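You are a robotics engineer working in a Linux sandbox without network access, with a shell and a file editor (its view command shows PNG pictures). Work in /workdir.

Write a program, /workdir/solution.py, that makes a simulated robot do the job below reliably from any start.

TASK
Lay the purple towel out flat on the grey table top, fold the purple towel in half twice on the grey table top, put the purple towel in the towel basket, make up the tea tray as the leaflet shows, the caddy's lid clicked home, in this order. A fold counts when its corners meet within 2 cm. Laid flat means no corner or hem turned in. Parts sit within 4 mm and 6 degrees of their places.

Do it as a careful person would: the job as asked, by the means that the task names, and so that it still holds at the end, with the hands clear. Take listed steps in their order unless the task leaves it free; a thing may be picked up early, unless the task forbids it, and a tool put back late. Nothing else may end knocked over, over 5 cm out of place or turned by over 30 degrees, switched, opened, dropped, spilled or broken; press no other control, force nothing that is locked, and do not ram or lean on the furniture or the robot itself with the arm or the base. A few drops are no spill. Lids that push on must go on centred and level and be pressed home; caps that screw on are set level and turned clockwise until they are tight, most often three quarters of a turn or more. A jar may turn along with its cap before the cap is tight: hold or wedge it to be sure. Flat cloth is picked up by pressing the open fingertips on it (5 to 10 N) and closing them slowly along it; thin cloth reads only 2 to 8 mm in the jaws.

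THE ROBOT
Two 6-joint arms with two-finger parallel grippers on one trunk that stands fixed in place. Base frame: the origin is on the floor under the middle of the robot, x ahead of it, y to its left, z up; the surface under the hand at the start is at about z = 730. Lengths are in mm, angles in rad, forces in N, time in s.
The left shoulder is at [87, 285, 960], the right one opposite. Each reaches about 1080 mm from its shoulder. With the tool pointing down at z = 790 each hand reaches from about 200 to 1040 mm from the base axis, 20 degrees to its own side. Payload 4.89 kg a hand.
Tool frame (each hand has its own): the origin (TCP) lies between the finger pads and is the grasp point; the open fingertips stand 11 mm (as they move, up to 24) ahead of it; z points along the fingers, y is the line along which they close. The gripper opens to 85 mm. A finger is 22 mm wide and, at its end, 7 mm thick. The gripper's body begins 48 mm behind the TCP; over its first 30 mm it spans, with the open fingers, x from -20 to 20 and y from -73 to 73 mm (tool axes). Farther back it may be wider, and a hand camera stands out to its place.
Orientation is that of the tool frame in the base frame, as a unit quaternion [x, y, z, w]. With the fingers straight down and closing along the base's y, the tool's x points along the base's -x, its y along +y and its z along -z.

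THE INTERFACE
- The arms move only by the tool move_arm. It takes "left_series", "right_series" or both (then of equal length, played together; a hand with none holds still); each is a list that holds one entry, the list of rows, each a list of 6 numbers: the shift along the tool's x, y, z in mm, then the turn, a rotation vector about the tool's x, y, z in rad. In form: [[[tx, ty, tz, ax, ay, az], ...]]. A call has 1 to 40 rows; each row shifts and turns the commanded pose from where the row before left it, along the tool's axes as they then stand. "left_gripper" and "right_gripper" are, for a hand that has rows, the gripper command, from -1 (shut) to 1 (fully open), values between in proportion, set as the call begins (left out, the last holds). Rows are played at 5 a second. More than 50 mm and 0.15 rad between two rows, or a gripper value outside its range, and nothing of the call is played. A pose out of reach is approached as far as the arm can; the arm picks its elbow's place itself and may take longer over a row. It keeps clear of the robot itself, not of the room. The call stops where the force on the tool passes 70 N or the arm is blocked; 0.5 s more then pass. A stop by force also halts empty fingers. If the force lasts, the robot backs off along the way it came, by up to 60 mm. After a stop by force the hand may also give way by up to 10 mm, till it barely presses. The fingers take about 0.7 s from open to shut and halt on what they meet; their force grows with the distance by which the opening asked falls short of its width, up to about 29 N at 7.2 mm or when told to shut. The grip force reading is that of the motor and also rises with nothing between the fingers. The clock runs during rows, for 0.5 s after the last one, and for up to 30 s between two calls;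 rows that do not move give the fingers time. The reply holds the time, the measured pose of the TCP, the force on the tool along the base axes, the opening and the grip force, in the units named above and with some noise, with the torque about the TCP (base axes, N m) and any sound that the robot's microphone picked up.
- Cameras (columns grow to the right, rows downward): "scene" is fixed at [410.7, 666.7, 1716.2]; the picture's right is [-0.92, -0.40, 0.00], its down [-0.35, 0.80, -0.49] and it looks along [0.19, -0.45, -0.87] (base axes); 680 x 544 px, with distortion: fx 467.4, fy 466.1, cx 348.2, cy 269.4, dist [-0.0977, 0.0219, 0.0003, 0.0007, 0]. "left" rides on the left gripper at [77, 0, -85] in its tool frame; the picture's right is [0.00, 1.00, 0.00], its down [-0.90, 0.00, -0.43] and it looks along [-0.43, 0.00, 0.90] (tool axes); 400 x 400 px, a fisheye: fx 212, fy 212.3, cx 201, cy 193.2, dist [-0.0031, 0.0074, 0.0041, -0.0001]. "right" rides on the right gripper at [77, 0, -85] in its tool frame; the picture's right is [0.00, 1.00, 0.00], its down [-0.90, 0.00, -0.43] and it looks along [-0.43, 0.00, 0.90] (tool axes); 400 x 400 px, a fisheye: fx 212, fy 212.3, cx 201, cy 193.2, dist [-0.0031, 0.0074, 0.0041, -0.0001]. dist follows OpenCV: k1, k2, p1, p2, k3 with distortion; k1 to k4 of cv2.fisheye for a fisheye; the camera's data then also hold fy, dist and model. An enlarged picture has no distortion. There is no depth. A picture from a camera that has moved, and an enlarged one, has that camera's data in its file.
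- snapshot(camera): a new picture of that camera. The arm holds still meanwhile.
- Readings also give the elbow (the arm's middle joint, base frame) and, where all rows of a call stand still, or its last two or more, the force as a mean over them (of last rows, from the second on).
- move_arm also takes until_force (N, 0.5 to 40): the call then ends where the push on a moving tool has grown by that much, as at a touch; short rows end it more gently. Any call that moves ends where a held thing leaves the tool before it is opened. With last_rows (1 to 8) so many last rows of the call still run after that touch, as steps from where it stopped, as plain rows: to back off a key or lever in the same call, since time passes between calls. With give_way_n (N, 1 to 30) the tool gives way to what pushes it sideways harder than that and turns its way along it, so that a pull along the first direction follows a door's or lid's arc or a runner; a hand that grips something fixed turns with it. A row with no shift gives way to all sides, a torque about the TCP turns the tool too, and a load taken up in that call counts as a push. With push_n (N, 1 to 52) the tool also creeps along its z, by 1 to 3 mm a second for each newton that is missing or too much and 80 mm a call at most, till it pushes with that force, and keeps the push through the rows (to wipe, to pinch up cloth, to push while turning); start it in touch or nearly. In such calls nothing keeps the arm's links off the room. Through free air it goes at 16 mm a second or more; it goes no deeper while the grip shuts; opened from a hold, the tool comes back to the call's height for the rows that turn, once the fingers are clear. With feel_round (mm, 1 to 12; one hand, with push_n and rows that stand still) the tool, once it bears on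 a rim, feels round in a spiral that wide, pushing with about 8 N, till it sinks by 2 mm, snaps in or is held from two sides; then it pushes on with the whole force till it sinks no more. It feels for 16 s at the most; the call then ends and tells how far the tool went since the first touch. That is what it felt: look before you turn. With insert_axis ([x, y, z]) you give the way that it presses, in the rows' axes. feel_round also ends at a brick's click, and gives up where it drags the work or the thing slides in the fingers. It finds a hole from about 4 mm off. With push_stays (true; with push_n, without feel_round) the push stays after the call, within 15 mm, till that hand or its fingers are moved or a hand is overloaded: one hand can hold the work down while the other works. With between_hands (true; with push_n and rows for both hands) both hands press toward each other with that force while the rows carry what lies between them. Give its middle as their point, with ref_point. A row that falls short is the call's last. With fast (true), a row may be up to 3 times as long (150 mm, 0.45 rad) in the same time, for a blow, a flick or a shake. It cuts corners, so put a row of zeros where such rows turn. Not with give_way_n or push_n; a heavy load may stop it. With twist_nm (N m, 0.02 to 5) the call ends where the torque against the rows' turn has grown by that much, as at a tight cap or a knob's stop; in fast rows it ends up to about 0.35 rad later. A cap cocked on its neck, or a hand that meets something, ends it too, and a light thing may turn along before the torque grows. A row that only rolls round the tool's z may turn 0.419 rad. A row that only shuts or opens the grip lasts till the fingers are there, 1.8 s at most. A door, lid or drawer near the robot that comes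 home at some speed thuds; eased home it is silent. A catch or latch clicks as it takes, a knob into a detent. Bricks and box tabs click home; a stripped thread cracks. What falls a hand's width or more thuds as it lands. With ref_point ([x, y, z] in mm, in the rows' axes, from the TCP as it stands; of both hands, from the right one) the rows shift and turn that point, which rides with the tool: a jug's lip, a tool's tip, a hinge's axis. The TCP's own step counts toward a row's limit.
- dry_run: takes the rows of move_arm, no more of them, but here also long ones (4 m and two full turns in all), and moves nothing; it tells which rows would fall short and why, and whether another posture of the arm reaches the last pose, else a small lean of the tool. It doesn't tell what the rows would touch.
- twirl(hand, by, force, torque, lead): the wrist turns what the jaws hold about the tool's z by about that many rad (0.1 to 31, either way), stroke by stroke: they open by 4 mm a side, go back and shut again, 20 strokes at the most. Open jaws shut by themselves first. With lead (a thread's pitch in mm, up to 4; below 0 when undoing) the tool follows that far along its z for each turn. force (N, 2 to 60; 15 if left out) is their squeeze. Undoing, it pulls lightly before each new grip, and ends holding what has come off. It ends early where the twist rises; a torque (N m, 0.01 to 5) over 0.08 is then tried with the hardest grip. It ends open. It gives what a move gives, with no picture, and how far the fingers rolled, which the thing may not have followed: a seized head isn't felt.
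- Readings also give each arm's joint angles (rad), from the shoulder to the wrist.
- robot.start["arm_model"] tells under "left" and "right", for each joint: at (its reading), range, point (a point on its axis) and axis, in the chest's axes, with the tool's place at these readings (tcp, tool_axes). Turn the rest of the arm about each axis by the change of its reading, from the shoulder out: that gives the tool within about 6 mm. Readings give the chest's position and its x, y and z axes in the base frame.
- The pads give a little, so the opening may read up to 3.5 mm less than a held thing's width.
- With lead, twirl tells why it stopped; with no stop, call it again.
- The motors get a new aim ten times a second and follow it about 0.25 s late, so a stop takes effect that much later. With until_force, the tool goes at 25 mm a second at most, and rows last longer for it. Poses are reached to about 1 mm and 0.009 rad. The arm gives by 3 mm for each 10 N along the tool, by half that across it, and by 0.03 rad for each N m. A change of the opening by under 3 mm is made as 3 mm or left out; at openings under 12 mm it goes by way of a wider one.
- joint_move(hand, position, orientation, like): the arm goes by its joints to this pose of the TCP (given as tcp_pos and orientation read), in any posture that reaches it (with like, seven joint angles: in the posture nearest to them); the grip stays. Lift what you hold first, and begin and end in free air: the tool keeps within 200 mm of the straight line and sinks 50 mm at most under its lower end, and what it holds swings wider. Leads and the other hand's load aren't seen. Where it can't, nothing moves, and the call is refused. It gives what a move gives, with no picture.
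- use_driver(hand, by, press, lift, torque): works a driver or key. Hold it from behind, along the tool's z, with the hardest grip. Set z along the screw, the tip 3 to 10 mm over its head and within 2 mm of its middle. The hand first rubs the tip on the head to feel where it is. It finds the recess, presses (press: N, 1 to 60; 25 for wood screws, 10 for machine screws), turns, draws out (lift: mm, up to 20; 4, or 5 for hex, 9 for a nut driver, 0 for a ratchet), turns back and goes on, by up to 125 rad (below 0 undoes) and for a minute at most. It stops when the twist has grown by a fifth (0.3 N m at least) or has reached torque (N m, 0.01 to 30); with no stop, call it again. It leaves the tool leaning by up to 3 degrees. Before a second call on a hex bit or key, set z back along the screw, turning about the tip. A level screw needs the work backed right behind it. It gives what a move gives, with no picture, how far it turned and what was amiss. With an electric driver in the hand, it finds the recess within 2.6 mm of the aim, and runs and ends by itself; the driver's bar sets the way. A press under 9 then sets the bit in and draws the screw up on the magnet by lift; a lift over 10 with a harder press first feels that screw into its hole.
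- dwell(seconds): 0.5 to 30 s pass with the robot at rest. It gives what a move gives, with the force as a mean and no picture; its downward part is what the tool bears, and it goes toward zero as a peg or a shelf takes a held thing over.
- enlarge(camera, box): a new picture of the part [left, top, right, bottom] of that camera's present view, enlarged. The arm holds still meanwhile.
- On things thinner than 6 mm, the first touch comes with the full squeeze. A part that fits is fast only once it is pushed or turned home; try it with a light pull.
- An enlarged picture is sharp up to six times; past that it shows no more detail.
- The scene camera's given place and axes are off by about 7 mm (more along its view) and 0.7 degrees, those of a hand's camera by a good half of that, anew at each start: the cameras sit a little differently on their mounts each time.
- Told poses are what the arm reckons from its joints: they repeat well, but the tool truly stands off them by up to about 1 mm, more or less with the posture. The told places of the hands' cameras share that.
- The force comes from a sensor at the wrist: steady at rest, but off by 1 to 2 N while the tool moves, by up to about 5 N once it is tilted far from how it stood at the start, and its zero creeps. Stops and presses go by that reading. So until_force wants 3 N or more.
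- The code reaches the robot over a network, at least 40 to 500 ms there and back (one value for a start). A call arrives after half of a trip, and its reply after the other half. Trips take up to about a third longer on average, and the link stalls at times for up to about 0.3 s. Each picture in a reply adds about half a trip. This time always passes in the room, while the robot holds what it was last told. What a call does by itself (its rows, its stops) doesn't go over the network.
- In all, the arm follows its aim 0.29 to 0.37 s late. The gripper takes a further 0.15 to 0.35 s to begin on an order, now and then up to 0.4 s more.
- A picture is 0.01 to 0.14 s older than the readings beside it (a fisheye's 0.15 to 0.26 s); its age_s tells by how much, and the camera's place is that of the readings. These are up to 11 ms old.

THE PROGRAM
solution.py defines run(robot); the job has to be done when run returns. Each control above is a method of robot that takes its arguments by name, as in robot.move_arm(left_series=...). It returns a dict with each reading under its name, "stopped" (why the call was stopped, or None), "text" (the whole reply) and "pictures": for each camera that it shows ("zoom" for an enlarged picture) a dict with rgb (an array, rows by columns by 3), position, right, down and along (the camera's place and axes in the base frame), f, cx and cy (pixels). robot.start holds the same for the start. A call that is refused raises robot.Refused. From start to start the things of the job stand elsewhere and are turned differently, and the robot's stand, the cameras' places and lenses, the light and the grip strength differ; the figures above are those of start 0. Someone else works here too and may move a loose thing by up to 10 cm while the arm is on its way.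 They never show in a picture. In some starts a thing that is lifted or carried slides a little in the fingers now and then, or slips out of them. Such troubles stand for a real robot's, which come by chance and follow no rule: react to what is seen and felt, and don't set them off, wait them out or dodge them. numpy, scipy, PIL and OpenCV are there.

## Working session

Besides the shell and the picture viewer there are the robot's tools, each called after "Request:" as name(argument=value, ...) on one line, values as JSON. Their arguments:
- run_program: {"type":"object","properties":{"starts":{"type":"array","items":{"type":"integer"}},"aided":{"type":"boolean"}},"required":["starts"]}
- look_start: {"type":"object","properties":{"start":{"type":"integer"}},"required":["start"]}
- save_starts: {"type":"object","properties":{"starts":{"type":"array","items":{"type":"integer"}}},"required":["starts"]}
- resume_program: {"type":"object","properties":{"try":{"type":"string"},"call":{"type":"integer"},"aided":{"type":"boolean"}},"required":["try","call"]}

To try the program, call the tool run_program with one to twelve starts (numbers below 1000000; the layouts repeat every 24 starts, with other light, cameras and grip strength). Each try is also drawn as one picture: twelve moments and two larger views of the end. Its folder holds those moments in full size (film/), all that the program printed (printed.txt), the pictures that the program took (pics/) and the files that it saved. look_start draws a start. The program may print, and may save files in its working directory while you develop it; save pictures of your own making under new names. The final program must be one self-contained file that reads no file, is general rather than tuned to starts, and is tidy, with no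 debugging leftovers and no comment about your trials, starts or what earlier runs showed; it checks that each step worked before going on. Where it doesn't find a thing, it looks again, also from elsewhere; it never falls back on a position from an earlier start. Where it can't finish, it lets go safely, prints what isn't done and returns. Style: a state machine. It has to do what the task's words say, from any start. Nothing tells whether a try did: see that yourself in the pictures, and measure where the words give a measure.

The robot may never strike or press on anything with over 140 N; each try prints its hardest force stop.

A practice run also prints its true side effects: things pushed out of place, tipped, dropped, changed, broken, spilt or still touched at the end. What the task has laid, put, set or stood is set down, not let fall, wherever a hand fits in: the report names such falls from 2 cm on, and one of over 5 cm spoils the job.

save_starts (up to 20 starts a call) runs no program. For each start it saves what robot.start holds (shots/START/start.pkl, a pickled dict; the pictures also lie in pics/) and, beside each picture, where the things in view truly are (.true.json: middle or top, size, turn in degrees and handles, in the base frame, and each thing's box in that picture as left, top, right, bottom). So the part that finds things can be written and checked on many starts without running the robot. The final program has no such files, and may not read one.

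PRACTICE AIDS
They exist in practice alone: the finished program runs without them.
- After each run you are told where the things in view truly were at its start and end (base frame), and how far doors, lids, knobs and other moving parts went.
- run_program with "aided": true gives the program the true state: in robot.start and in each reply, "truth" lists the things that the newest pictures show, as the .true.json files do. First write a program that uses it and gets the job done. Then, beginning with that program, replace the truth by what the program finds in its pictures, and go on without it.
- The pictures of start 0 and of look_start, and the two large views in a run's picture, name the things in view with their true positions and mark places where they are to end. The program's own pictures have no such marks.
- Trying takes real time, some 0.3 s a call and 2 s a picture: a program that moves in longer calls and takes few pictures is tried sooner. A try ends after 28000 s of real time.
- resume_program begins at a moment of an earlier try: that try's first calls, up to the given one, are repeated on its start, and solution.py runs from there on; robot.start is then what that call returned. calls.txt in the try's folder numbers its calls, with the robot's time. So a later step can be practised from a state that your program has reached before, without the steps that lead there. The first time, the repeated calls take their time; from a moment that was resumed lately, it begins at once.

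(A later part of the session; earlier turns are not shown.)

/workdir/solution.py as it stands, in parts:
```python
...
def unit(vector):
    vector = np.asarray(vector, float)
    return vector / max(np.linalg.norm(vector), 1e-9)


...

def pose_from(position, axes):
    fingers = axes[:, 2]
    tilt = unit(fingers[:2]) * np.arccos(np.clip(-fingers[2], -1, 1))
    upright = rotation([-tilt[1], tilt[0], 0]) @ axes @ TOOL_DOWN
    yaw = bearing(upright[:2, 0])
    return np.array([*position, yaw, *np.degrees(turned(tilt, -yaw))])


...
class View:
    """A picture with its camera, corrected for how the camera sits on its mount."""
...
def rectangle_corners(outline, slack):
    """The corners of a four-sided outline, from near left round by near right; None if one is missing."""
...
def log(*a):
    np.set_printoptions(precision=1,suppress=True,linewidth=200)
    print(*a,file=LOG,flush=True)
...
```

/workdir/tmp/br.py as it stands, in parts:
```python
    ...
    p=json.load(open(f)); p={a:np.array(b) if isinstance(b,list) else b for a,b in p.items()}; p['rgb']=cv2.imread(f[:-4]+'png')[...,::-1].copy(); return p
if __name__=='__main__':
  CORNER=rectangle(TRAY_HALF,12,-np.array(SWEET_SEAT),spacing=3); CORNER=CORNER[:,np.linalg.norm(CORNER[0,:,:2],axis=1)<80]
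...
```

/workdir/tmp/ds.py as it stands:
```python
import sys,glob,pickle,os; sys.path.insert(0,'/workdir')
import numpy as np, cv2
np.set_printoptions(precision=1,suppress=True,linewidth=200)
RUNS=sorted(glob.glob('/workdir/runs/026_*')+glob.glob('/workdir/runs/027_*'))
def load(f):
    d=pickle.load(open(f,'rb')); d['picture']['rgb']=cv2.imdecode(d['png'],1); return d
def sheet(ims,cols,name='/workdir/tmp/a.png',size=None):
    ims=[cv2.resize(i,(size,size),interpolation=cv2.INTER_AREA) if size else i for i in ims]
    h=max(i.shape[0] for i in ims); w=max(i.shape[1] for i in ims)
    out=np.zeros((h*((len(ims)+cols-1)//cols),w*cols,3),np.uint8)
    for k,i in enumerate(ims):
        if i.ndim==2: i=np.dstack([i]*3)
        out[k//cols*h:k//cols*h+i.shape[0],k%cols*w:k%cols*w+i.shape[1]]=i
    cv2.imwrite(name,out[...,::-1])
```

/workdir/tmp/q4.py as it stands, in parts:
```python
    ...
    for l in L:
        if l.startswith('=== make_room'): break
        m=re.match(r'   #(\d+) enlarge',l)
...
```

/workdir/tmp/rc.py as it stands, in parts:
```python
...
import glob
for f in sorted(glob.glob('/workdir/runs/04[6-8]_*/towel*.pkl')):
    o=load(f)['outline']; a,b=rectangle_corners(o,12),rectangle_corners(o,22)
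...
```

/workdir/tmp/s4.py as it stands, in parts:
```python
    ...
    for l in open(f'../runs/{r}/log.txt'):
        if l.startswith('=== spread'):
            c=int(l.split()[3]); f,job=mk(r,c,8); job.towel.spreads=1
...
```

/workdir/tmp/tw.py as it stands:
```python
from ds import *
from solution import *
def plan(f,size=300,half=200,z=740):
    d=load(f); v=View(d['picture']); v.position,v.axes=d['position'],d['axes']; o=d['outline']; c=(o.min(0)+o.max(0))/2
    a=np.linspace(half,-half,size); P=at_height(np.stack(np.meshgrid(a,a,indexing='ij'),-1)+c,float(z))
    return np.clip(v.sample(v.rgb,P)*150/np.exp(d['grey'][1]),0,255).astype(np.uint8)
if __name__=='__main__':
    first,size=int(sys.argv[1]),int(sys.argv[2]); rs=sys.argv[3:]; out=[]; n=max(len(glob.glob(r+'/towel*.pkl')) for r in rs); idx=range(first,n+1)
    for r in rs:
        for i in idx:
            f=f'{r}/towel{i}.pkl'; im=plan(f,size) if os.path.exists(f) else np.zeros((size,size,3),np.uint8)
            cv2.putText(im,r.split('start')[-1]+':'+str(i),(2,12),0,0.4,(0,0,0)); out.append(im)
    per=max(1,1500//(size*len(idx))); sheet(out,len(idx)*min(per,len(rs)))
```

View /workdir/tmp/a.png

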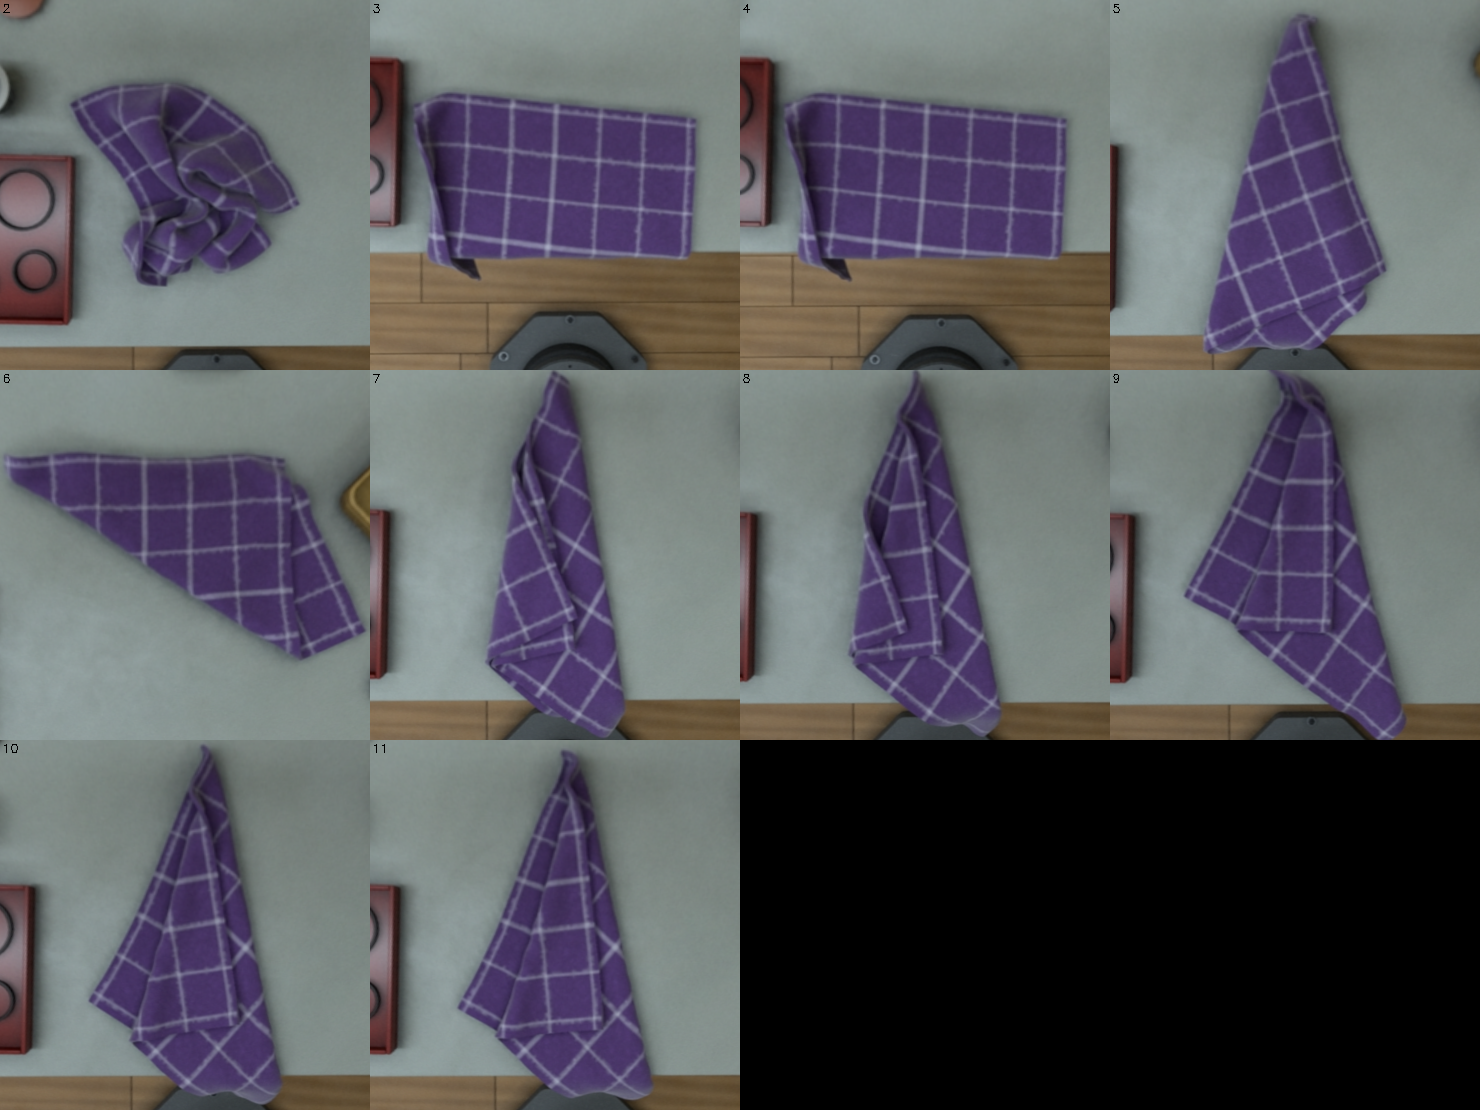

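```bash
cd /workdir; for d in runs/06[0456]_* runs/050_*; do echo -n "$(basename $d): "; grep -v "^   #" $d/log.txt | python3 -c "
import sys,re
out=[]
for l in sys.stdin:
    if l.startswith('=== '):
        s=l.split()[1]
        if s in('spread','fold_first','fold_second','turn_pad','stow'): out.append({'spread':'S','fold_first':'F1','fold_second':'F2','turn_pad':'T','stow':'W'}[s])
        if s=='return_tray': break
    elif 'pinched' in l: out.append(re.sub(r'[ \[\]]','',l.split('pinched')[1].strip()).replace('),(','|'))
    elif 'TROUBLE' in l and out: out.append('!!'+('slip' if 'left the tool' in l else l.split(None,3)[3][:30].strip()))
    elif l.startswith('TOWEL'): p=l.split(); out.append(('+' if p[3]=='ok' else '-')+p[-2])
    elif 'UNDO' in l: out.append('UNDO')
print(' '.join(out))
"; done
```

```text
060_start120: -0.33 S 4.5,5.2 +1.0 F1 +0.52 F2 +0.27 T +0.27 W +0.27
060_start121: -0.34 S 4.4,3.6 +0.99 F1 +0.52 F2 +0.27 T +0.27 W +0.26
060_start122: -0.31 S 6.4,6.7 +0.96 F1 +0.51 F2 +0.27 T +0.27 W +0.26
060_start123: -0.34 S 6.0,7.2 -0.96 S 4.0,4.8 -0.76 S 6.8,4.0 -0.81 S 4.4,4.8 -0.73
060_start124: -0.31 S 6.5,6.8 -0.93 S 4.0,4.3 -0.79 S 4.8,4.0 -0.77 S 4.0,4.8 -0.79
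060_start125: -0.34 S 4.5,6.7 +0.96 F1 +0.51 F2 +0.27 T +0.27 W +0.26
060_start127: -0.35 S 3.1,4.8 !!slip -0.86 S 0.0,4.8 -0.87 S !!slip -0.89 S 0.0,4.8 -0.89
060_start128: -0.34 S 4.4,4.4 +1.0 F1 +0.52 F2 +0.26 T +0.26 W +0.26
060_start136: -0.34 S 4.4,5.2 -0.97 S 4.0,4.4 -0.76 S 2.4,4.0 -0.8 S 6.8,9.2 -0.82
060_start141: -0.35 S 4.9,8.7 -0.89 S 4.2,4.2 -0.84 S 5.3,3.4 +0.96 F1 +0.51 F2 +0.26 T +0.26 W +0.26
060_start142: -0.35 S 4.3,4.7 +1.0 F1 +0.51 F2 +0.27 T +0.27 W +0.26
060_start143: 
064_start148: -0.31 S (3.9,33.3|6.4,13.1) -0.94 -0.92 +0.94 F1 -0.48 S (4.5,32.6|7.3,15.9) -0.5 S (6.4,26.6|6.4,13.2) -0.46 S (5.6,25.3) -0.42
064_start151: -0.35 S (4.7,26.9|4.4,26.9) +0.99 F1 +0.52 F2 +0.27 T +0.27 W +0.26
064_start152: -0.34 S (4.5,35.3|4.5,22.4) +0.99 F1 +0.52 F2 +0.26 T +0.27 W +0.26
064_start153: -0.34 S (4.8,30.9|4.0,30.9) +0.99 F1 +0.51 F2 +0.26 T +0.27 W +0.26
065_start172: -0.31 S (4.5,37.4|6.5,13.7) +0.99 F1 +0.52 UNDO S (6.5,9.3|4.0,37.1) -0.76 S (7.5,35.1|5.5,25.1) -0.83 S (6.5,25.6) -0.49 S (4.0,5.5|4.0,37.0) -0.45 S (7.5,29.3|4.5,36.3) -0.41
065_start175: -0.35 S (4.8,20.1|4.4,33.9) -0.99 S (4.4,34.0|4.4,34.0) +0.99 F1 +0.51 F2 +0.26 UNDO S (8.5,33.8) -0.32 S (4.1,33.5) -0.43 S (5.1,33.5) -0.35 S (8.5,20.9) -0.34
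065_start176: -0.34 S (4.8,26.8|4.3,26.9) +0.99 S (4.8,27.3|4.8,26.8) -1.0 S (5.2,16.5|4.3,26.8) +1.0 F1 +0.52 F2 +0.26 T +0.27 W +0.26
065_start177: -0.34 S (4.4,38.4|4.7,37.6) +1.0 F1 +0.52 UNDO S (4.4,37.8|6.8,19.0) -0.44 S (10.4,32.4|6.5,30.3) -0.41 S (3.6,37.9) -0.43 S (7.3,32.6) -0.47 S (3.1,37.7|6.5,26.1) -0.77
065_start178: -0.34 S (4.9,29.9|0.0,36.7) -0.39 S (4.3,44.5|4.1,44.6) +0.99 F1 +0.53 F2 +0.26 UNDO S (9.2,41.2) -0.36 S (3.5,44.7) -0.45 S (4.1,44.9) -0.44 S (5.9,14.1) -0.45 S (6.5,22.7) -0.38
065_start179: -0.3 S (4.8,27.1|4.1,27.0) +1.0 S (4.8,26.1|4.8,27.1) -1.0 S (4.8,27.3|4.8,26.3) +0.99 F1 +0.52 F2 +0.27 T +0.27 W !!slip +0.28 W !!slip +0.28 W +0.27
066_start194: -0.31 S (5.9,18.4|5.3,31.5) +0.98 F1 +0.52 F2 +0.26 T +0.26 W +0.26
066_start195: -0.34 S (4.8,31.2|4.8,30.4) +0.99 F1 +0.52 F2 +0.27 T +0.27 W +0.26
066_start196: -0.31 S (4.4,42.7|4.0,42.4) +0.99 F1 +0.52 UNDO S (6.4,34.1) -0.31 S (6.0,30.6) -0.3 S (4.4,43.0) -0.39 S (4.4,43.4) -0.37 S (2.4,10.0) -0.37 S (3.2,5.4) !!slip -0.31 S (3.6,42.8) -0.47 S (7.2,36.4) -0.28
066_start198: -0.31 S (6.9,16.0|6.9,18.8) -0.93 S (4.3,34.7|4.8,35.2) +1.0 F1 +0.52 F2 +0.27 T +0.27 W +0.26
066_start199: -0.35 S (4.3,26.7|4.9,23.7) +1.0 F1 +0.52 F2 +0.27 UNDO S (10.4,23.7) -0.31 S (2.9,27.3) -0.31 S (4.9,26.8) -0.34 S (4.9,26.4) -0.38 S (7.5,15.4) -0.35 S (4.1,26.9) -0.48 S (6.4,10.2|5.2,27.0) -0.99 S (6.1,7.9|6.1,19.6) -0.84
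066_start201: -0.34 S (4.8,37.8|4.4,38.3) +1.0 F1 +0.52 UNDO S (5.2,37.9) -0.45 S (7.5,20.6) -0.3 S (7.5,31.9) -0.41 S (3.6,38.0|4.0,38.0) -0.4 S (4.4,37.8) -0.42 S (6.0,20.6|4.0,11.3) -0.73 S (8.1,25.6|4.4,37.5) -0.68
066_start202: -0.34 S (4.3,39.1|3.2,10.8) !!slip -0.52 S (4.0,38.7) -0.44 S (7.6,36.0|6.8,18.2) -0.47 S (3.6,38.9) -0.38 S (3.2,39.1) -0.4 S (6.5,22.7) -0.48 S (3.6,38.4) -0.45 S (4.9,39.5) -0.45
066_start204: -0.34 S (6.1,7.1|6.1,15.5) +0.99 F1 +0.52 F2 +0.27 T +0.27 W +0.26
050_start100: 
050_start103: 
050_start104: 
050_start112: 
050_start117: 
050_start119: 
050_start97: 
050_start98: 
```

```bash
cd /workdir/tmp; python3 - <<'E'
from tw import *
ims=[plan(f'../runs/{r}.pkl',740,200) for r in ('066_start202/towel9','066_start201/towel10','066_start204/towel3','065_start177/towel9')]
sheet(ims,2)
E
```

```text
(no output)
```

View /workdir/tmp/a.png

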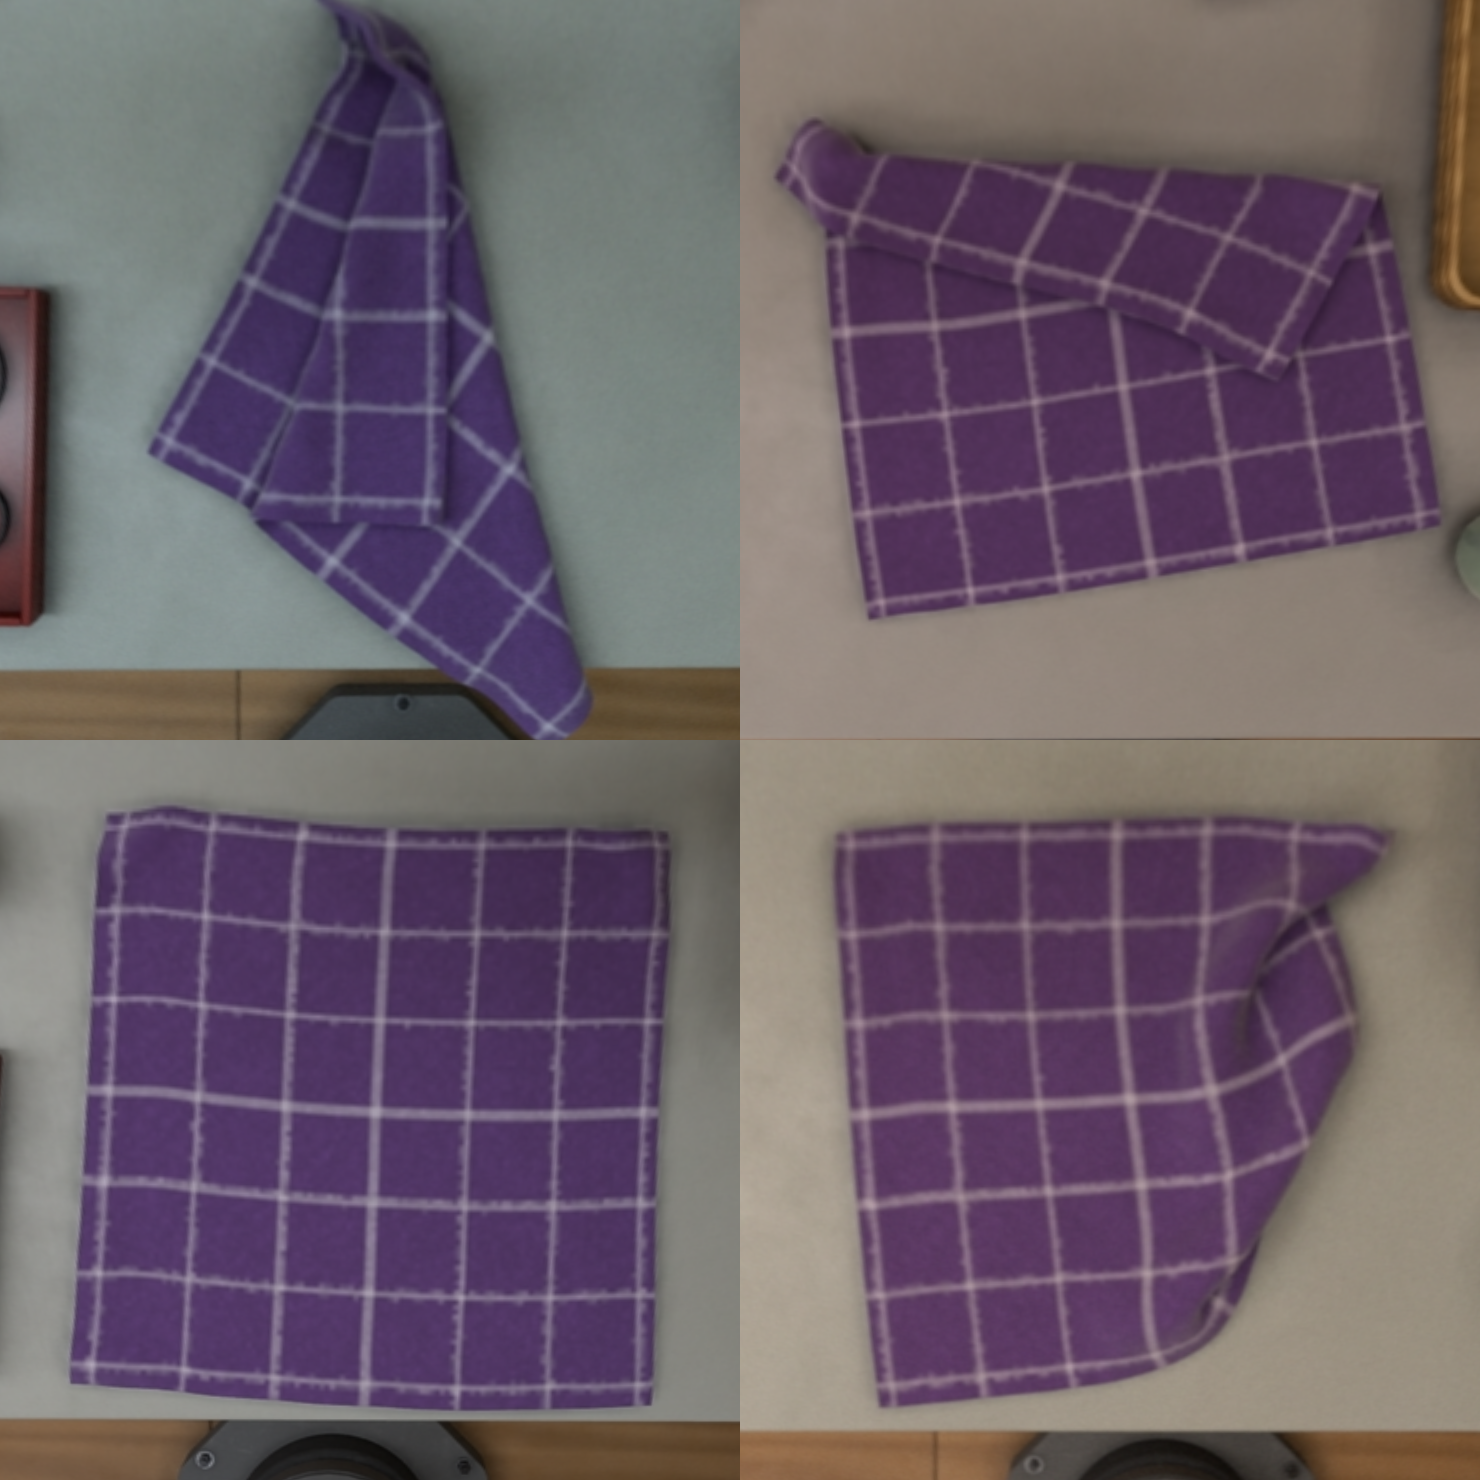

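```bash
cd /workdir; for s in 198 204 194; do echo "--- $s"; grep -B2 -m1 "=== fold_first" runs/066_start$s/log.txt | cut -c1-200; awk '/=== fold_first/{f=1} f{print} /TOWEL folds 1/{if(f) exit}' runs/066_start$s/log.txt | cut -c1-160; done; grep -h "f1l\|f1r" runs/06[045]_start1[257][0-2]/solution.py | sort | uniq -c | cut -c1-200
```

```text
--- 198
  * tidy? 0 [[459.0, 167.0], [450.0, -152.0], [761.0, -168.0], [775.0, 148.0]] [319.3 311.3 316.5 316.8] [-1.1 -3.1 -4.3 -5.5] 1.0 0.16
TOWEL folds 0 ok spread 448 [[460, 164, 733], [454, -152, 733], [763, -166, 733], [774, 144, 735]] 1.0 740.0
=== fold_first call 166 real 441
=== fold_first call 166 real 441
   #167 413.7 l [762.3, 131.7, 823.5, -92.8, -0.4, -5.0] F[0.7, -0.3, -0.7] w39.6 g0.1 j-81   
   #167 413.7 r [748.9, -147.4, 823.5, 87.4, 0.1, 4.7] F[1.0, 0.2, 0.4] w40.0 g0.1 j-77   
   #168 415.3 l [762.0, 131.9, 757.8, -92.8, -0.4, -5.0] F[0.4, -0.2, -0.4] w40.0 g0.1 j-81   
   #168 415.3 r [749.3, -147.3, 757.5, 87.4, 0.1, 4.7] F[0.3, -0.1, 0.3] w40.0 g0.0 j-77   
   #169 417.0 l [762.0, 131.6, 754.4, -92.8, -0.3, -4.6] F[0.0, -0.5, 8.8] w40.0 g1.5 j-81 {'push_n': 8}  
   #169 417.0 r [749.7, -147.3, 754.0, 87.3, -0.0, 4.3] F[-0.7, -2.6, 9.1] w40.5 g1.5 j-76 {'push_n': 8}  
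   #170 418.8 l [757.8, 132.3, 755.8, -92.8, -0.2, -6.2] F[3.8, -0.1, 7.6] w26.5 g1.5 j-81 {'push_n': 8}  
   #170 418.8 r [745.4, -147.0, 755.3, 87.4, 0.3, 6.1] F[4.9, 0.3, 7.0] w26.7 g0.7 j-77 {'push_n': 8}  
   #171 420.5 l [753.7, 132.5, 756.2, -92.7, -0.4, -9.9] F[3.5, -0.1, 6.7] w14.4 g1.0 j-81 {'push_n': 8}  
   #171 420.5 r [740.6, -146.4, 755.5, 87.4, 0.1, 9.7] F[3.6, -0.4, 6.6] w12.5 g2.2 j-77 {'push_n': 8}  
   #172 422.9 l [754.2, 132.2, 755.7, -92.7, -0.3, -19.8] F[4.2, -1.6, 10.0] w6.4 g4.7 j-82 {'push_n': 8}  
   #172 422.9 r [741.0, -146.8, 755.2, 87.5, 0.3, 20.0] F[1.7, 0.1, 7.6] w4.3 g34.7 j-79 {'push_n': 8}  
   #173 425.3 l [753.5, 132.2, 755.4, -92.8, -0.6, -20.3] F[1.4, 0.0, 8.1] w5.2 g10.5 j-82 {'push_n': 8}  
   #174 426.8 l [753.3, 132.1, 755.3, -92.7, -0.5, -20.0] F[1.9, -0.3, 7.1] w4.3 g34.6 j-82 {'push_n': 8}  
  * tightened [(6.4, 4.7)] [(4.3, 34.6)]
   #175 430.4 l [494.7, 154.8, 767.6, -92.8, 0.3, -0.4] F[0.5, 0.2, 0.9] w4.1 g34.6 j-77   
   #175 430.4 r [508.9, -125.3, 769.5, 87.4, -0.0, 0.5] F[0.2, 0.5, 4.1] w4.3 g35.1 j-69   
   #176 433.4 l [494.9, 154.9, 767.6, -92.8, 0.3, -0.4] F[0.4, 0.5, 1.1] w30.0 g0.2 j-77   
   #176 433.4 r [509.2, -124.9, 770.1, 87.4, -0.0, 0.6] F[0.8, 0.5, 0.4] w30.4 g0.1 j-69   
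   #177 435.1 l [494.5, 155.7, 845.6, -92.8, 0.3, -0.9] F[0.7, -0.2, 0.5] w30.0 g0.0 j-77   
   #177 435.1 r [507.7, -125.8, 847.4, 87.4, -0.0, 0.6] F[0.6, -0.5, -0.8] w30.4 g0.0 j-69   
   #178 438.8 r [370.7, -379.9, 1018.3, 0.1, -0.5, 0.2] F[1.0, 0.2, -0.8] w30.4 g0.2 j-18   
   #179 443.2 l [602.4, 3.0, 1066.0, 0.1, -5.4, 0.2] F[0.5, 0.2, 0.0] w85.3 g0.0 j25   
   #180 enlarge {'camera': 'left', 'box': [95, 13, 305, 223]}
  * tidy? 1 [[465.0, 173.0], [444.0, -150.0], [601.0, -159.0], [619.0, 162.0]] [323.6 157.9 321.5 154.3] [-0.4 -5.7 -1.2 -2.4] 1.0 0.19
TOWEL folds 1 ok spread 322 [[463, 165, 733], [453, -153, 733], [446, -143, 745], [468, 169, 750]] 0.52 750.0
--- 204
  * tidy? 0 [[500.0, 106.0], [486.0, -212.0], [802.0, -223.0], [815.0, 89.0]] [318.8 316.5 311.8 315.6] [-1.4 -2.6 -2.4 -5.8] 1.0 0.15
TOWEL folds 0 ok spread 443 [[501, 104, 733], [490, -213, 733], [803, -220, 733], [812, 85, 734]] 0.99 741.0
=== fold_first call 134 real 348
=== fold_first call 134 real 348
   #135 363.2 l [803.1, 68.8, 823.5, -92.3, -0.1, -5.0] F[0.1, 0.0, 0.1] w40.9 g0.0 j-77   
   #135 363.2 r [791.6, -202.4, 823.8, 87.5, -0.1, 5.2] F[-0.2, 0.7, 0.3] w40.0 g0.0 j-81   
   #136 364.8 l [802.9, 69.2, 758.2, -92.3, -0.1, -4.9] F[0.3, 0.0, 0.2] w40.9 g0.1 j-77   
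   #136 364.8 r [791.4, -202.3, 758.4, 87.5, -0.0, 4.9] F[-0.3, 0.5, -0.2] w40.0 g0.1 j-81   
   #137 366.6 l [802.6, 69.7, 753.5, -92.3, -0.2, -4.6] F[-0.1, 0.7, 9.6] w41.2 g1.8 j-77 {'push_n': 8}  
   #137 366.6 r [791.1, -202.3, 754.0, 87.5, -0.0, 4.5] F[0.8, 0.7, 9.8] w40.3 g0.7 j-81 {'push_n': 8}  
   #138 368.4 l [797.8, 69.8, 755.2, -92.1, -0.2, -6.5] F[3.6, 0.6, 6.7] w26.7 g1.3 j-77 {'push_n': 8}  
   #138 368.4 r [786.4, -201.6, 755.6, 87.5, 0.0, 6.7] F[4.3, 0.9, 7.7] w27.3 g1.4 j-81 {'push_n': 8}  
   #139 370.8 l [794.5, 69.5, 755.6, -92.4, -0.2, -9.7] F[4.6, 0.4, 8.1] w15.7 g1.2 j-77 {'push_n': 8}  
   #139 370.8 r [783.2, -201.4, 755.7, 87.4, -0.2, 9.9] F[3.8, 0.3, 8.9] w15.1 g1.2 j-81 {'push_n': 8}  
   #140 373.1 l [794.0, 69.1, 755.0, -92.5, 0.1, -20.2] F[2.6, 0.6, 6.8] w4.3 g26.9 j-78 {'push_n': 8}  
   #140 373.1 r [783.3, -201.1, 755.4, 87.4, -0.1, 20.2] F[3.4, 1.8, 6.5] w7.2 g6.9 j-82 {'push_n': 8}  
   #141 375.7 r [782.9, -201.2, 755.2, 87.4, -0.1, 20.0] F[2.8, 3.6, 7.5] w5.5 g7.0 j-82 {'push_n': 8}  
   #142 377.4 r [782.8, -201.2, 755.0, 87.4, -0.1, 20.2] F[2.9, 3.6, 9.0] w4.3 g26.0 j-82 {'push_n': 8}  
  * tightened [(7.2, 6.9)] [(4.3, 26.0)]
   #143 380.9 l [536.3, 94.2, 768.0, -92.4, 0.0, -0.5] F[0.2, -1.6, 0.5] w4.3 g26.8 j-72   
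   #143 380.9 r [544.3, -186.2, 767.3, 87.7, 0.3, 0.7] F[0.0, 2.3, 0.6] w4.3 g26.7 j-76   
   #144 383.1 l [536.3, 94.3, 767.8, -92.4, -0.2, -0.1] F[0.0, 0.3, 0.3] w30.4 g0.0 j-71   
   #144 383.1 r [544.1, -187.0, 767.1, 87.7, 0.2, 0.5] F[0.1, 0.8, 0.6] w30.4 g0.0 j-76   
   #145 384.9 l [535.7, 94.8, 845.4, -92.4, -0.5, -0.7] F[0.2, 0.5, -0.4] w30.4 g0.1 j-71   
   #145 384.9 r [542.7, -187.6, 844.4, 87.6, 0.5, 0.9] F[-0.9, 0.4, 0.0] w30.4 g0.0 j-77   
   #146 388.7 l [370.8, 519.3, 1020.9, 0.0, -0.6, 0.3] F[0.3, -0.5, -0.1] w30.4 g0.0 j-41   
   #147 392.9 r [641.0, -57.9, 1064.7, 0.2, -5.4, 0.2] F[-0.3, 1.6, -0.6] w85.3 g0.0 j20   
   #148 enlarge {'camera': 'right', 'box': [94, 12, 306, 224]}
  * tidy? 1 [[507.0, 116.0], [482.0, -208.0], [640.0, -217.0], [661.0, 102.0]] [324.8 158.4 320.3 154. ] [-1.4 -6.3 -0.9 -3.3] 1.0 0.18
TOWEL folds 1 ok spread 323 [[505, 106, 733], [493, -211, 733], [484, -201, 741], [509, 112, 748]] 0.52 749.0
--- 194
  * tidy? 0 [[466.0, 75.0], [433.0, -243.0], [750.0, -266.0], [777.0, 37.0]] [320.2 318.3 304.3 313.4] [-2.2 -3.3 -5.  -3.2] 1.0 0.18
TOWEL folds 0 ok spread 439 [[468, 74, 733], [437, -242, 733], [752, -261, 733], [774, 40, 733]] 0.98 744.0
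=== fold_first call 118 real 291
=== fold_first call 118 real 291
   #119 280.9 l [762.5, 17.3, 821.4, -95.8, -0.2, -5.0] F[-0.8, 0.6, 0.0] w39.9 g0.0 j-76   
   #119 280.9 r [739.8, -245.6, 823.1, 84.6, 0.0, 4.9] F[-0.6, 0.5, -0.4] w39.6 g0.1 j-82   
   #120 282.2 l [762.4, 17.7, 755.4, -95.6, -0.1, -4.9] F[-0.1, 0.8, 0.2] w39.9 g0.0 j-76   
   #120 282.2 r [739.5, -245.1, 757.5, 84.6, -0.1, 4.9] F[0.0, -0.5, 0.2] w39.6 g0.0 j-81   
   #121 283.7 l [762.2, 17.6, 754.5, -95.6, -0.1, -4.6] F[-0.2, 0.3, 7.8] w40.3 g1.4 j-76 {'push_n': 8}  
   #121 283.7 r [739.7, -245.3, 754.2, 84.7, -0.1, 4.5] F[-0.3, -1.4, 8.6] w39.9 g1.2 j-81 {'push_n': 8}  
   #122 285.2 l [758.0, 18.2, 755.9, -95.6, -0.1, -6.4] F[3.9, 0.6, 8.5] w26.7 g2.7 j-76 {'push_n': 8}  
   #122 285.2 r [735.6, -244.5, 755.5, 84.7, -0.0, 6.1] F[3.9, -0.6, 7.8] w26.4 g1.1 j-82 {'push_n': 8}  
   #123 287.4 l [753.2, 18.4, 756.2, -95.9, -0.1, -10.1] F[-0.7, 0.6, 8.6] w13.5 g0.9 j-76 {'push_n': 8}  
   #123 287.4 r [731.5, -244.4, 756.0, 84.7, 0.1, 9.8] F[4.4, -1.2, 7.3] w13.5 g1.4 j-82 {'push_n': 8}  
   #124 289.5 l [754.1, 18.7, 755.2, -95.7, -0.1, -20.2] F[1.9, -1.2, 6.7] w3.6 g31.3 j-78 {'push_n': 8}  
   #124 289.5 r [731.3, -244.5, 755.5, 84.7, 0.1, 20.3] F[2.4, -0.2, 8.3] w4.3 g32.0 j-83 {'push_n': 8}  
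   #125 292.8 l [500.1, 59.6, 768.6, -95.6, 0.3, -0.3] F[-0.4, -6.9, 0.6] w3.3 g32.0 j-70   
   #125 292.8 r [492.2, -217.5, 768.1, 84.7, 0.2, 0.6] F[0.6, 6.1, 0.2] w4.0 g31.6 j-76   
   #126 295.8 l [499.2, 58.2, 770.1, -95.6, 0.7, -0.3] F[-0.4, 0.6, 0.0] w30.4 g0.1 j-70   
   #126 295.8 r [491.2, -216.3, 769.1, 84.7, 0.3, 0.7] F[0.3, -0.5, 0.0] w30.0 g0.1 j-76   
   #127 297.3 l [501.9, 61.4, 845.9, -95.6, -0.2, -0.3] F[-0.4, 0.6, -0.3] w30.4 g0.0 j-70   
   #127 297.3 r [493.2, -220.3, 846.8, 84.7, -0.3, 0.3] F[-0.1, -0.3, -0.9] w30.0 g0.1 j-76   
   #128 300.8 l [370.8, 519.3, 1022.9, 0.1, -0.1, 0.6] F[0.3, -0.3, 0.2] w30.4 g0.1 j-41   
   #129 304.8 r [597.2, -92.9, 1066.9, -0.2, -4.6, -0.5] F[-0.2, -1.2, -1.0] w85.1 g0.0 j19   
   #130 enlarge {'camera': 'right', 'box': [98, 11, 308, 221]}
  * tidy? 1 [[474.0, 86.0], [412.0, -231.0], [568.0, -259.0], [627.0, 59.0]] [323.  158.2 323.2 155. ] [ -7.5 -13.1  -2.2  -2.4] 1.0 0.25
TOWEL folds 1 ok spread 323 [[469, 71, 733], [425, -235, 733], [414, -216, 742], [482, 83, 745]] 0.52 748.0
      1         for side, far, near, sign, short in (("left", 3, 0, 1, TUNE("f1l", 43)), ("right", 2, 1, -1, TUNE("f1r", 59))):
      5         for side, far, near, sign, short in (("left", 3, 0, 1, TUNE("f1l", 45)), ("right", 2, 1, -1, TUNE("f1r", 55))):
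```

```bash
cd /workdir/tmp; cat > tds.py <<'E'
"""dataset of towel pictures with the true corners"""
from ds import *
from solution import *
import re
def items(pat=('048','060','064','065','066')):
    for r in sorted(sum((glob.glob(f'/workdir/runs/{p}_*') for p in pat),[])):
        fs=sorted(glob.glob(r+'/towel*.pkl'),key=lambda s:int(re.findall(r'\d+',s)[-1])); seq=[]; n=0
        for l in open(r+'/log.txt'):
            if l.startswith('=== make_room'): seq.append(None)
            if l.startswith('=== spread'): n+=1
            m=re.match(r'TOWEL folds (\d) (\w+) spread \d+ (\[\[.*?\]\]) ([\d.]+)',l)
            if m: seq.append((int(m[1]),m[2]=='ok',np.array(eval(m[3]),float)+0.5*np.sign(eval(m[3])),float(m[4]),n))
        if len(seq)!=len(fs): continue
        for f,s in zip(fs,seq):
            if s:
                d=load(f); v=View(d['picture'],grey=d['grey']); v.position,v.axes=d['position'],d['axes']
                yield dict(f=f,name=f.split('start')[-1].replace('/towel',':')[:-4],v=v,o=d['outline'],folds=s[0],ok=s[1],k=s[2],share=s[3],n=s[4])
if __name__=='__main__':
    A=[];B=[]
    for it in items():
        if it['folds']==0 and it['ok']:
            c=rectangle_corners(it['o'],12); k=it['k']; k=k[[np.linalg.norm(k[:,:2]-p,axis=1).argmin() for p in c]]
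            tips=[]
            for p in c:
                s=it['o']@unit(p-c.mean(0)); tips.append(it['o'][s>s.max()-1.5].mean(0))
            A.append((c-k[:,:2]).ravel()); B.append((np.array(tips)-k[:,:2]).ravel()); print(it['name'],A[-1],B[-1],k[:,2]-730)
    for X in (np.array(A),np.array(B)):
        print(X.mean(0),X.std(0)); D=np.hstack([X[:,6:8]-X[:,0:2],X[:,4:6]-X[:,2:4]]); print('   far-near',D.mean(0),D.std(0))
E
python3 tds.py
```

```text
81:3 [-1.7 -1.5 -2.3 -1.6  0.  -5.2 -0.1 -2.5] [ 0.1 -3.2  0.6 -0.9 -2.   0.  -2.  -3.5] [3.5 3.5 3.5 5.5]
83:5 [-1.1  1.5 -2.7  2.4  2.6 -0.3  0.1  8.5] [ 1.5  0.   1.1  3.6 -1.1  3.5  1.   0.9] [ 3.5  3.5  3.5 12.5]
84:4 [-2.7  0.7 -4.5 -0.   5.9 -0.2  0.6  3.2] [-1.4 -0.6 -0.9  1.5 -2.8  1.5 -1.6 -1.1] [3.5 3.5 3.5 3.5]
86:3 [-2.2  0.1 -3.6 -1.   0.3 -3.7  2.8  2.7] [-0.4 -1.6  0.8  0.1 -2.   0.6 -3.1 -1.1] [3.5 3.5 3.5 4.5]
87:6 [-4.  -1.  -5.9  0.6 -1.5 -3.6  1.3  5. ] [-0.9 -0.5 -1.5  1.5  1.4 -2.9 -1.3 -0.6] [ 3.5  3.5 16.5  9.5]
89:3 [-0.9  1.1 -2.7  0.7  3.3 -3.   1.5  0.2] [ 0.  -0.6  0.8  1.8 -2.   2.6 -0.5 -1.5] [3.5 3.5 3.5 6.5]
90:5 [-3.5  1.8 -2.  -2.2 -1.5 -1.2 -1.5 -0.2] [ 0.5 -0.8  0.1  1.1 -2.6  1.8 -2.1 -2.1] [3.5 5.5 6.5 6.5]
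91:4 [-2.  -0.3 -3.8 -1.7 -0.  -7.8 -0.7  3.6] [-0.4 -1.6 -0.9  0.6 -3.1 -0.4 -2.5 -1.6] [3.5 3.5 3.5 4.5]
92:3 [-3.1  0.9 -5.8 -0.6 -0.3 -2.8 -0.6  7. ] [-0.9  0.9 -2.9  1.6 -2.6  0.5 -0.6  2.4] [ 3.5  3.5  4.5 16.5]
120:3 [-4.9  0.4 -6.5 -2.2 -4.1 -7.   1.1  4.2] [-3.5 -1.5 -2.2 -0.2 -5.6 -0.4 -4.1 -0.1] [3.5 3.5 3.5 4.5]
121:6 [-0.6 -0.2 -2.4  0.2 -2.4 -3.3  1.5  2.7] [ 1.1 -2.1  1.8  1.6 -2.6  1.6 -2.1 -1.6] [3.5 3.5 3.5 5.5]
122:3 [-2.5  0.5 -3.5  1.5  5.5  5.  -2.5  4. ] [ 0.1 -0.6  0.   2.   3.   8.2 -2.1 -0.1] [3.5 3.5 3.5 6.5]
125:3 [-3.   1.5 -5.5  1.5  6.   4.  -1.   1.5] [-1.9 -0.8 -0.7  1.8  3.4 -2.  -2.1 -1.5] [ 3.5  3.5 20.5  4.5]
128:3 [-2.6 -0.2 -5.  -0.7  0.3 -3.8  2.7  3.6] [-0.4 -0.6 -0.9  0.1 -3.8  1.3 -2.8 -3.3] [3.5 3.5 3.5 3.5]
141:5 [-4.3 -2.6 -1.5  0.6 -1.2 -3.6 -1.4 -1.8] [ 0.3 -4.8  0.5  0.5 -1.  -1.  -3.8 -4.6] [3.5 3.5 9.5 3.5]
142:3 [ 1.1 -0.9 -0.4  0.5  4.8 -4.5  2.5  2.2] [ 2.5 -2.   2.6  2.6 -0.5  1.6 -1.3 -2.3] [3.5 3.5 4.5 4.5]
148:5 [-1.5 -1.4 -3.  -2.6 -0.5 -3.6  3.5 -1.6] [ 0.5 -2.6 -1.  -0.6 -3.1 -1.  -1.6 -5.2] [3.5 3.5 3.5 3.5]
151:4 [-1.1 -0.6 -2.3 -0.7  2.2 -3.3 -0.1  4.1] [-0.5 -1.   1.6  2.1 -4.3  2.8 -2.6 -1.6] [3.5 3.5 3.5 4.5]
152:3 [-1.6  0.6 -2.7  0.2  0.2 -1.7  2.3  2.1] [ 0.3 -0.3 -1.   2.  -2.5  1.5 -2.3 -0.3] [3.5 3.5 3.5 5.5]
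153:3 [-2.5 -2.2 -2.6 -0.2  1.6 -3.2  2.7  0.5] [-0.5 -3.   1.1  1.5 -1.   1.5 -2.6 -2.1] [3.5 3.5 3.5 4.5]
172:4 [-0.8  1.3 -3.3 -0.3 -4.9 -6.3  2.2  3.3] [ 0.  -0.5 -0.9  1.5 -4.1  3.6 -0.1 -1.1] [3.5 3.5 3.5 3.5]
175:4 [-0.6 -1.1 -3.8 -2.6  0.2 -5.6  3.2 -1.8] [ 0.5 -1.  -1.9  0.6 -3.1 -0.9 -0.5 -4.5] [3.5 3.5 3.5 4.5]
176:3 [-1.4 -0.8 -4.3 -0.4  3.8 -7.6  5.5  2.5] [-0.4 -2.5 -0.4  0.1  0.4  1.7 -1.  -2.5] [3.5 3.5 3.5 3.5]
176:5 [-2.4  0.2 -1.5 -2.5 -0.8 -5.6  2.1  2. ] [-1.  -2.   0.6  1.1 -2.5  0.  -1.6 -2. ] [3.5 3.5 3.5 4.5]
177:3 [-1.5 -1.4 -3.3  0.7  2.1 -5.4 -0.1  3.3] [ 0.3 -3.3  0.6  2.1 -2.5  0.5 -4.1 -0.5] [3.5 3.5 3.5 4.5]
178:4 [ 0.6 -1.8 -0.6 -1.3  0.4 -2.1  1.6 -1.6] [ 2.3 -2.6  2.1  1.1 -0.6  0.6 -1.1 -2.6] [3.5 3.5 7.5 7.5]
179:3 [-1.   0.3 -1.6 -0.8 -1.5 -5.   2.  -3.9] [ 1.2 -1.8  0.8  2.1 -1.5  0.5 -1.  -3.5] [3.5 3.5 4.5 4.5]
179:5 [-0.7  0.1 -1.5 -1.2  0.2 -4.3  2.7  2.2] [ 1.  -2.   0.6  1.1 -2.8  2.3 -1.6 -2. ] [3.5 3.5 3.5 4.5]
194:3 [-2.8  0.9 -4.6 -0.6 -2.1 -4.6  2.3 -3.5] [-0.5  0.  -1.4  1.2 -3.6  1.1 -1.6 -4.6] [3.5 3.5 3.5 3.5]
195:5 [-0.  -0.4 -2.2  0.4  2.3 -2.9  4.3  1.3] [ 1.  -2.1  1.6  1.6 -2.3  3.3 -1.1 -3.1] [3.5 3.5 3.5 3.5]
196:3 [-2.8 -0.5 -3.  -0.8  0.9 -5.7  3.2  1.9] [-0.7 -2.3 -1.5  1.  -4.6 -0.4 -2.8 -2.8] [3.5 3.5 3.5 3.5]
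198:4 [-2.   2.6 -4.7  0.4 -2.9 -1.4  0.3  3.8] [-1.5  1.  -1.7  2.6 -5.3  2.8 -3.6 -1. ] [3.5 3.5 3.5 5.5]
199:5 [-2.7  0.3 -3.  -0.8 -1.3 -4.5  4.2  2.5] [-0.7 -1.6  0.6  0.6 -3.3  1.3 -2.5 -1. ] [3.5 3.5 3.5 4.5]
201:3 [-2.9  0.7 -4.5 -0.1  0.1 -3.4 -0.4  2.2] [-1.4 -1.1 -0.7  1.1 -4.1  1.5 -4.6 -1.5] [3.5 3.5 3.5 6.5]
204:3 [-1.3  1.6 -4.6  1.2 -1.3 -2.1  2.8  3.4] [ 0.1  0.4 -1.5  2.  -2.6  0.6 -1.1 -1.6] [3.5 3.5 3.5 4.5]
[-1.9  0.  -3.3 -0.4  0.5 -3.4  1.4  1.9] [1.3 1.2 1.5 1.2 2.6 2.7 1.8 2.7]
   far-near [ 3.4  1.9  3.8 -3. ] [1.8 2.5 2.9 2.2]
[-0.1 -1.4 -0.1  1.3 -2.2  1.1 -2.  -1.9] [1.1 1.2 1.3 0.9 2.  1.9 1.2 1.6]
   far-near [-1.9 -0.5 -2.1 -0.1] [1.2 1.4 2.1 1.7]
```

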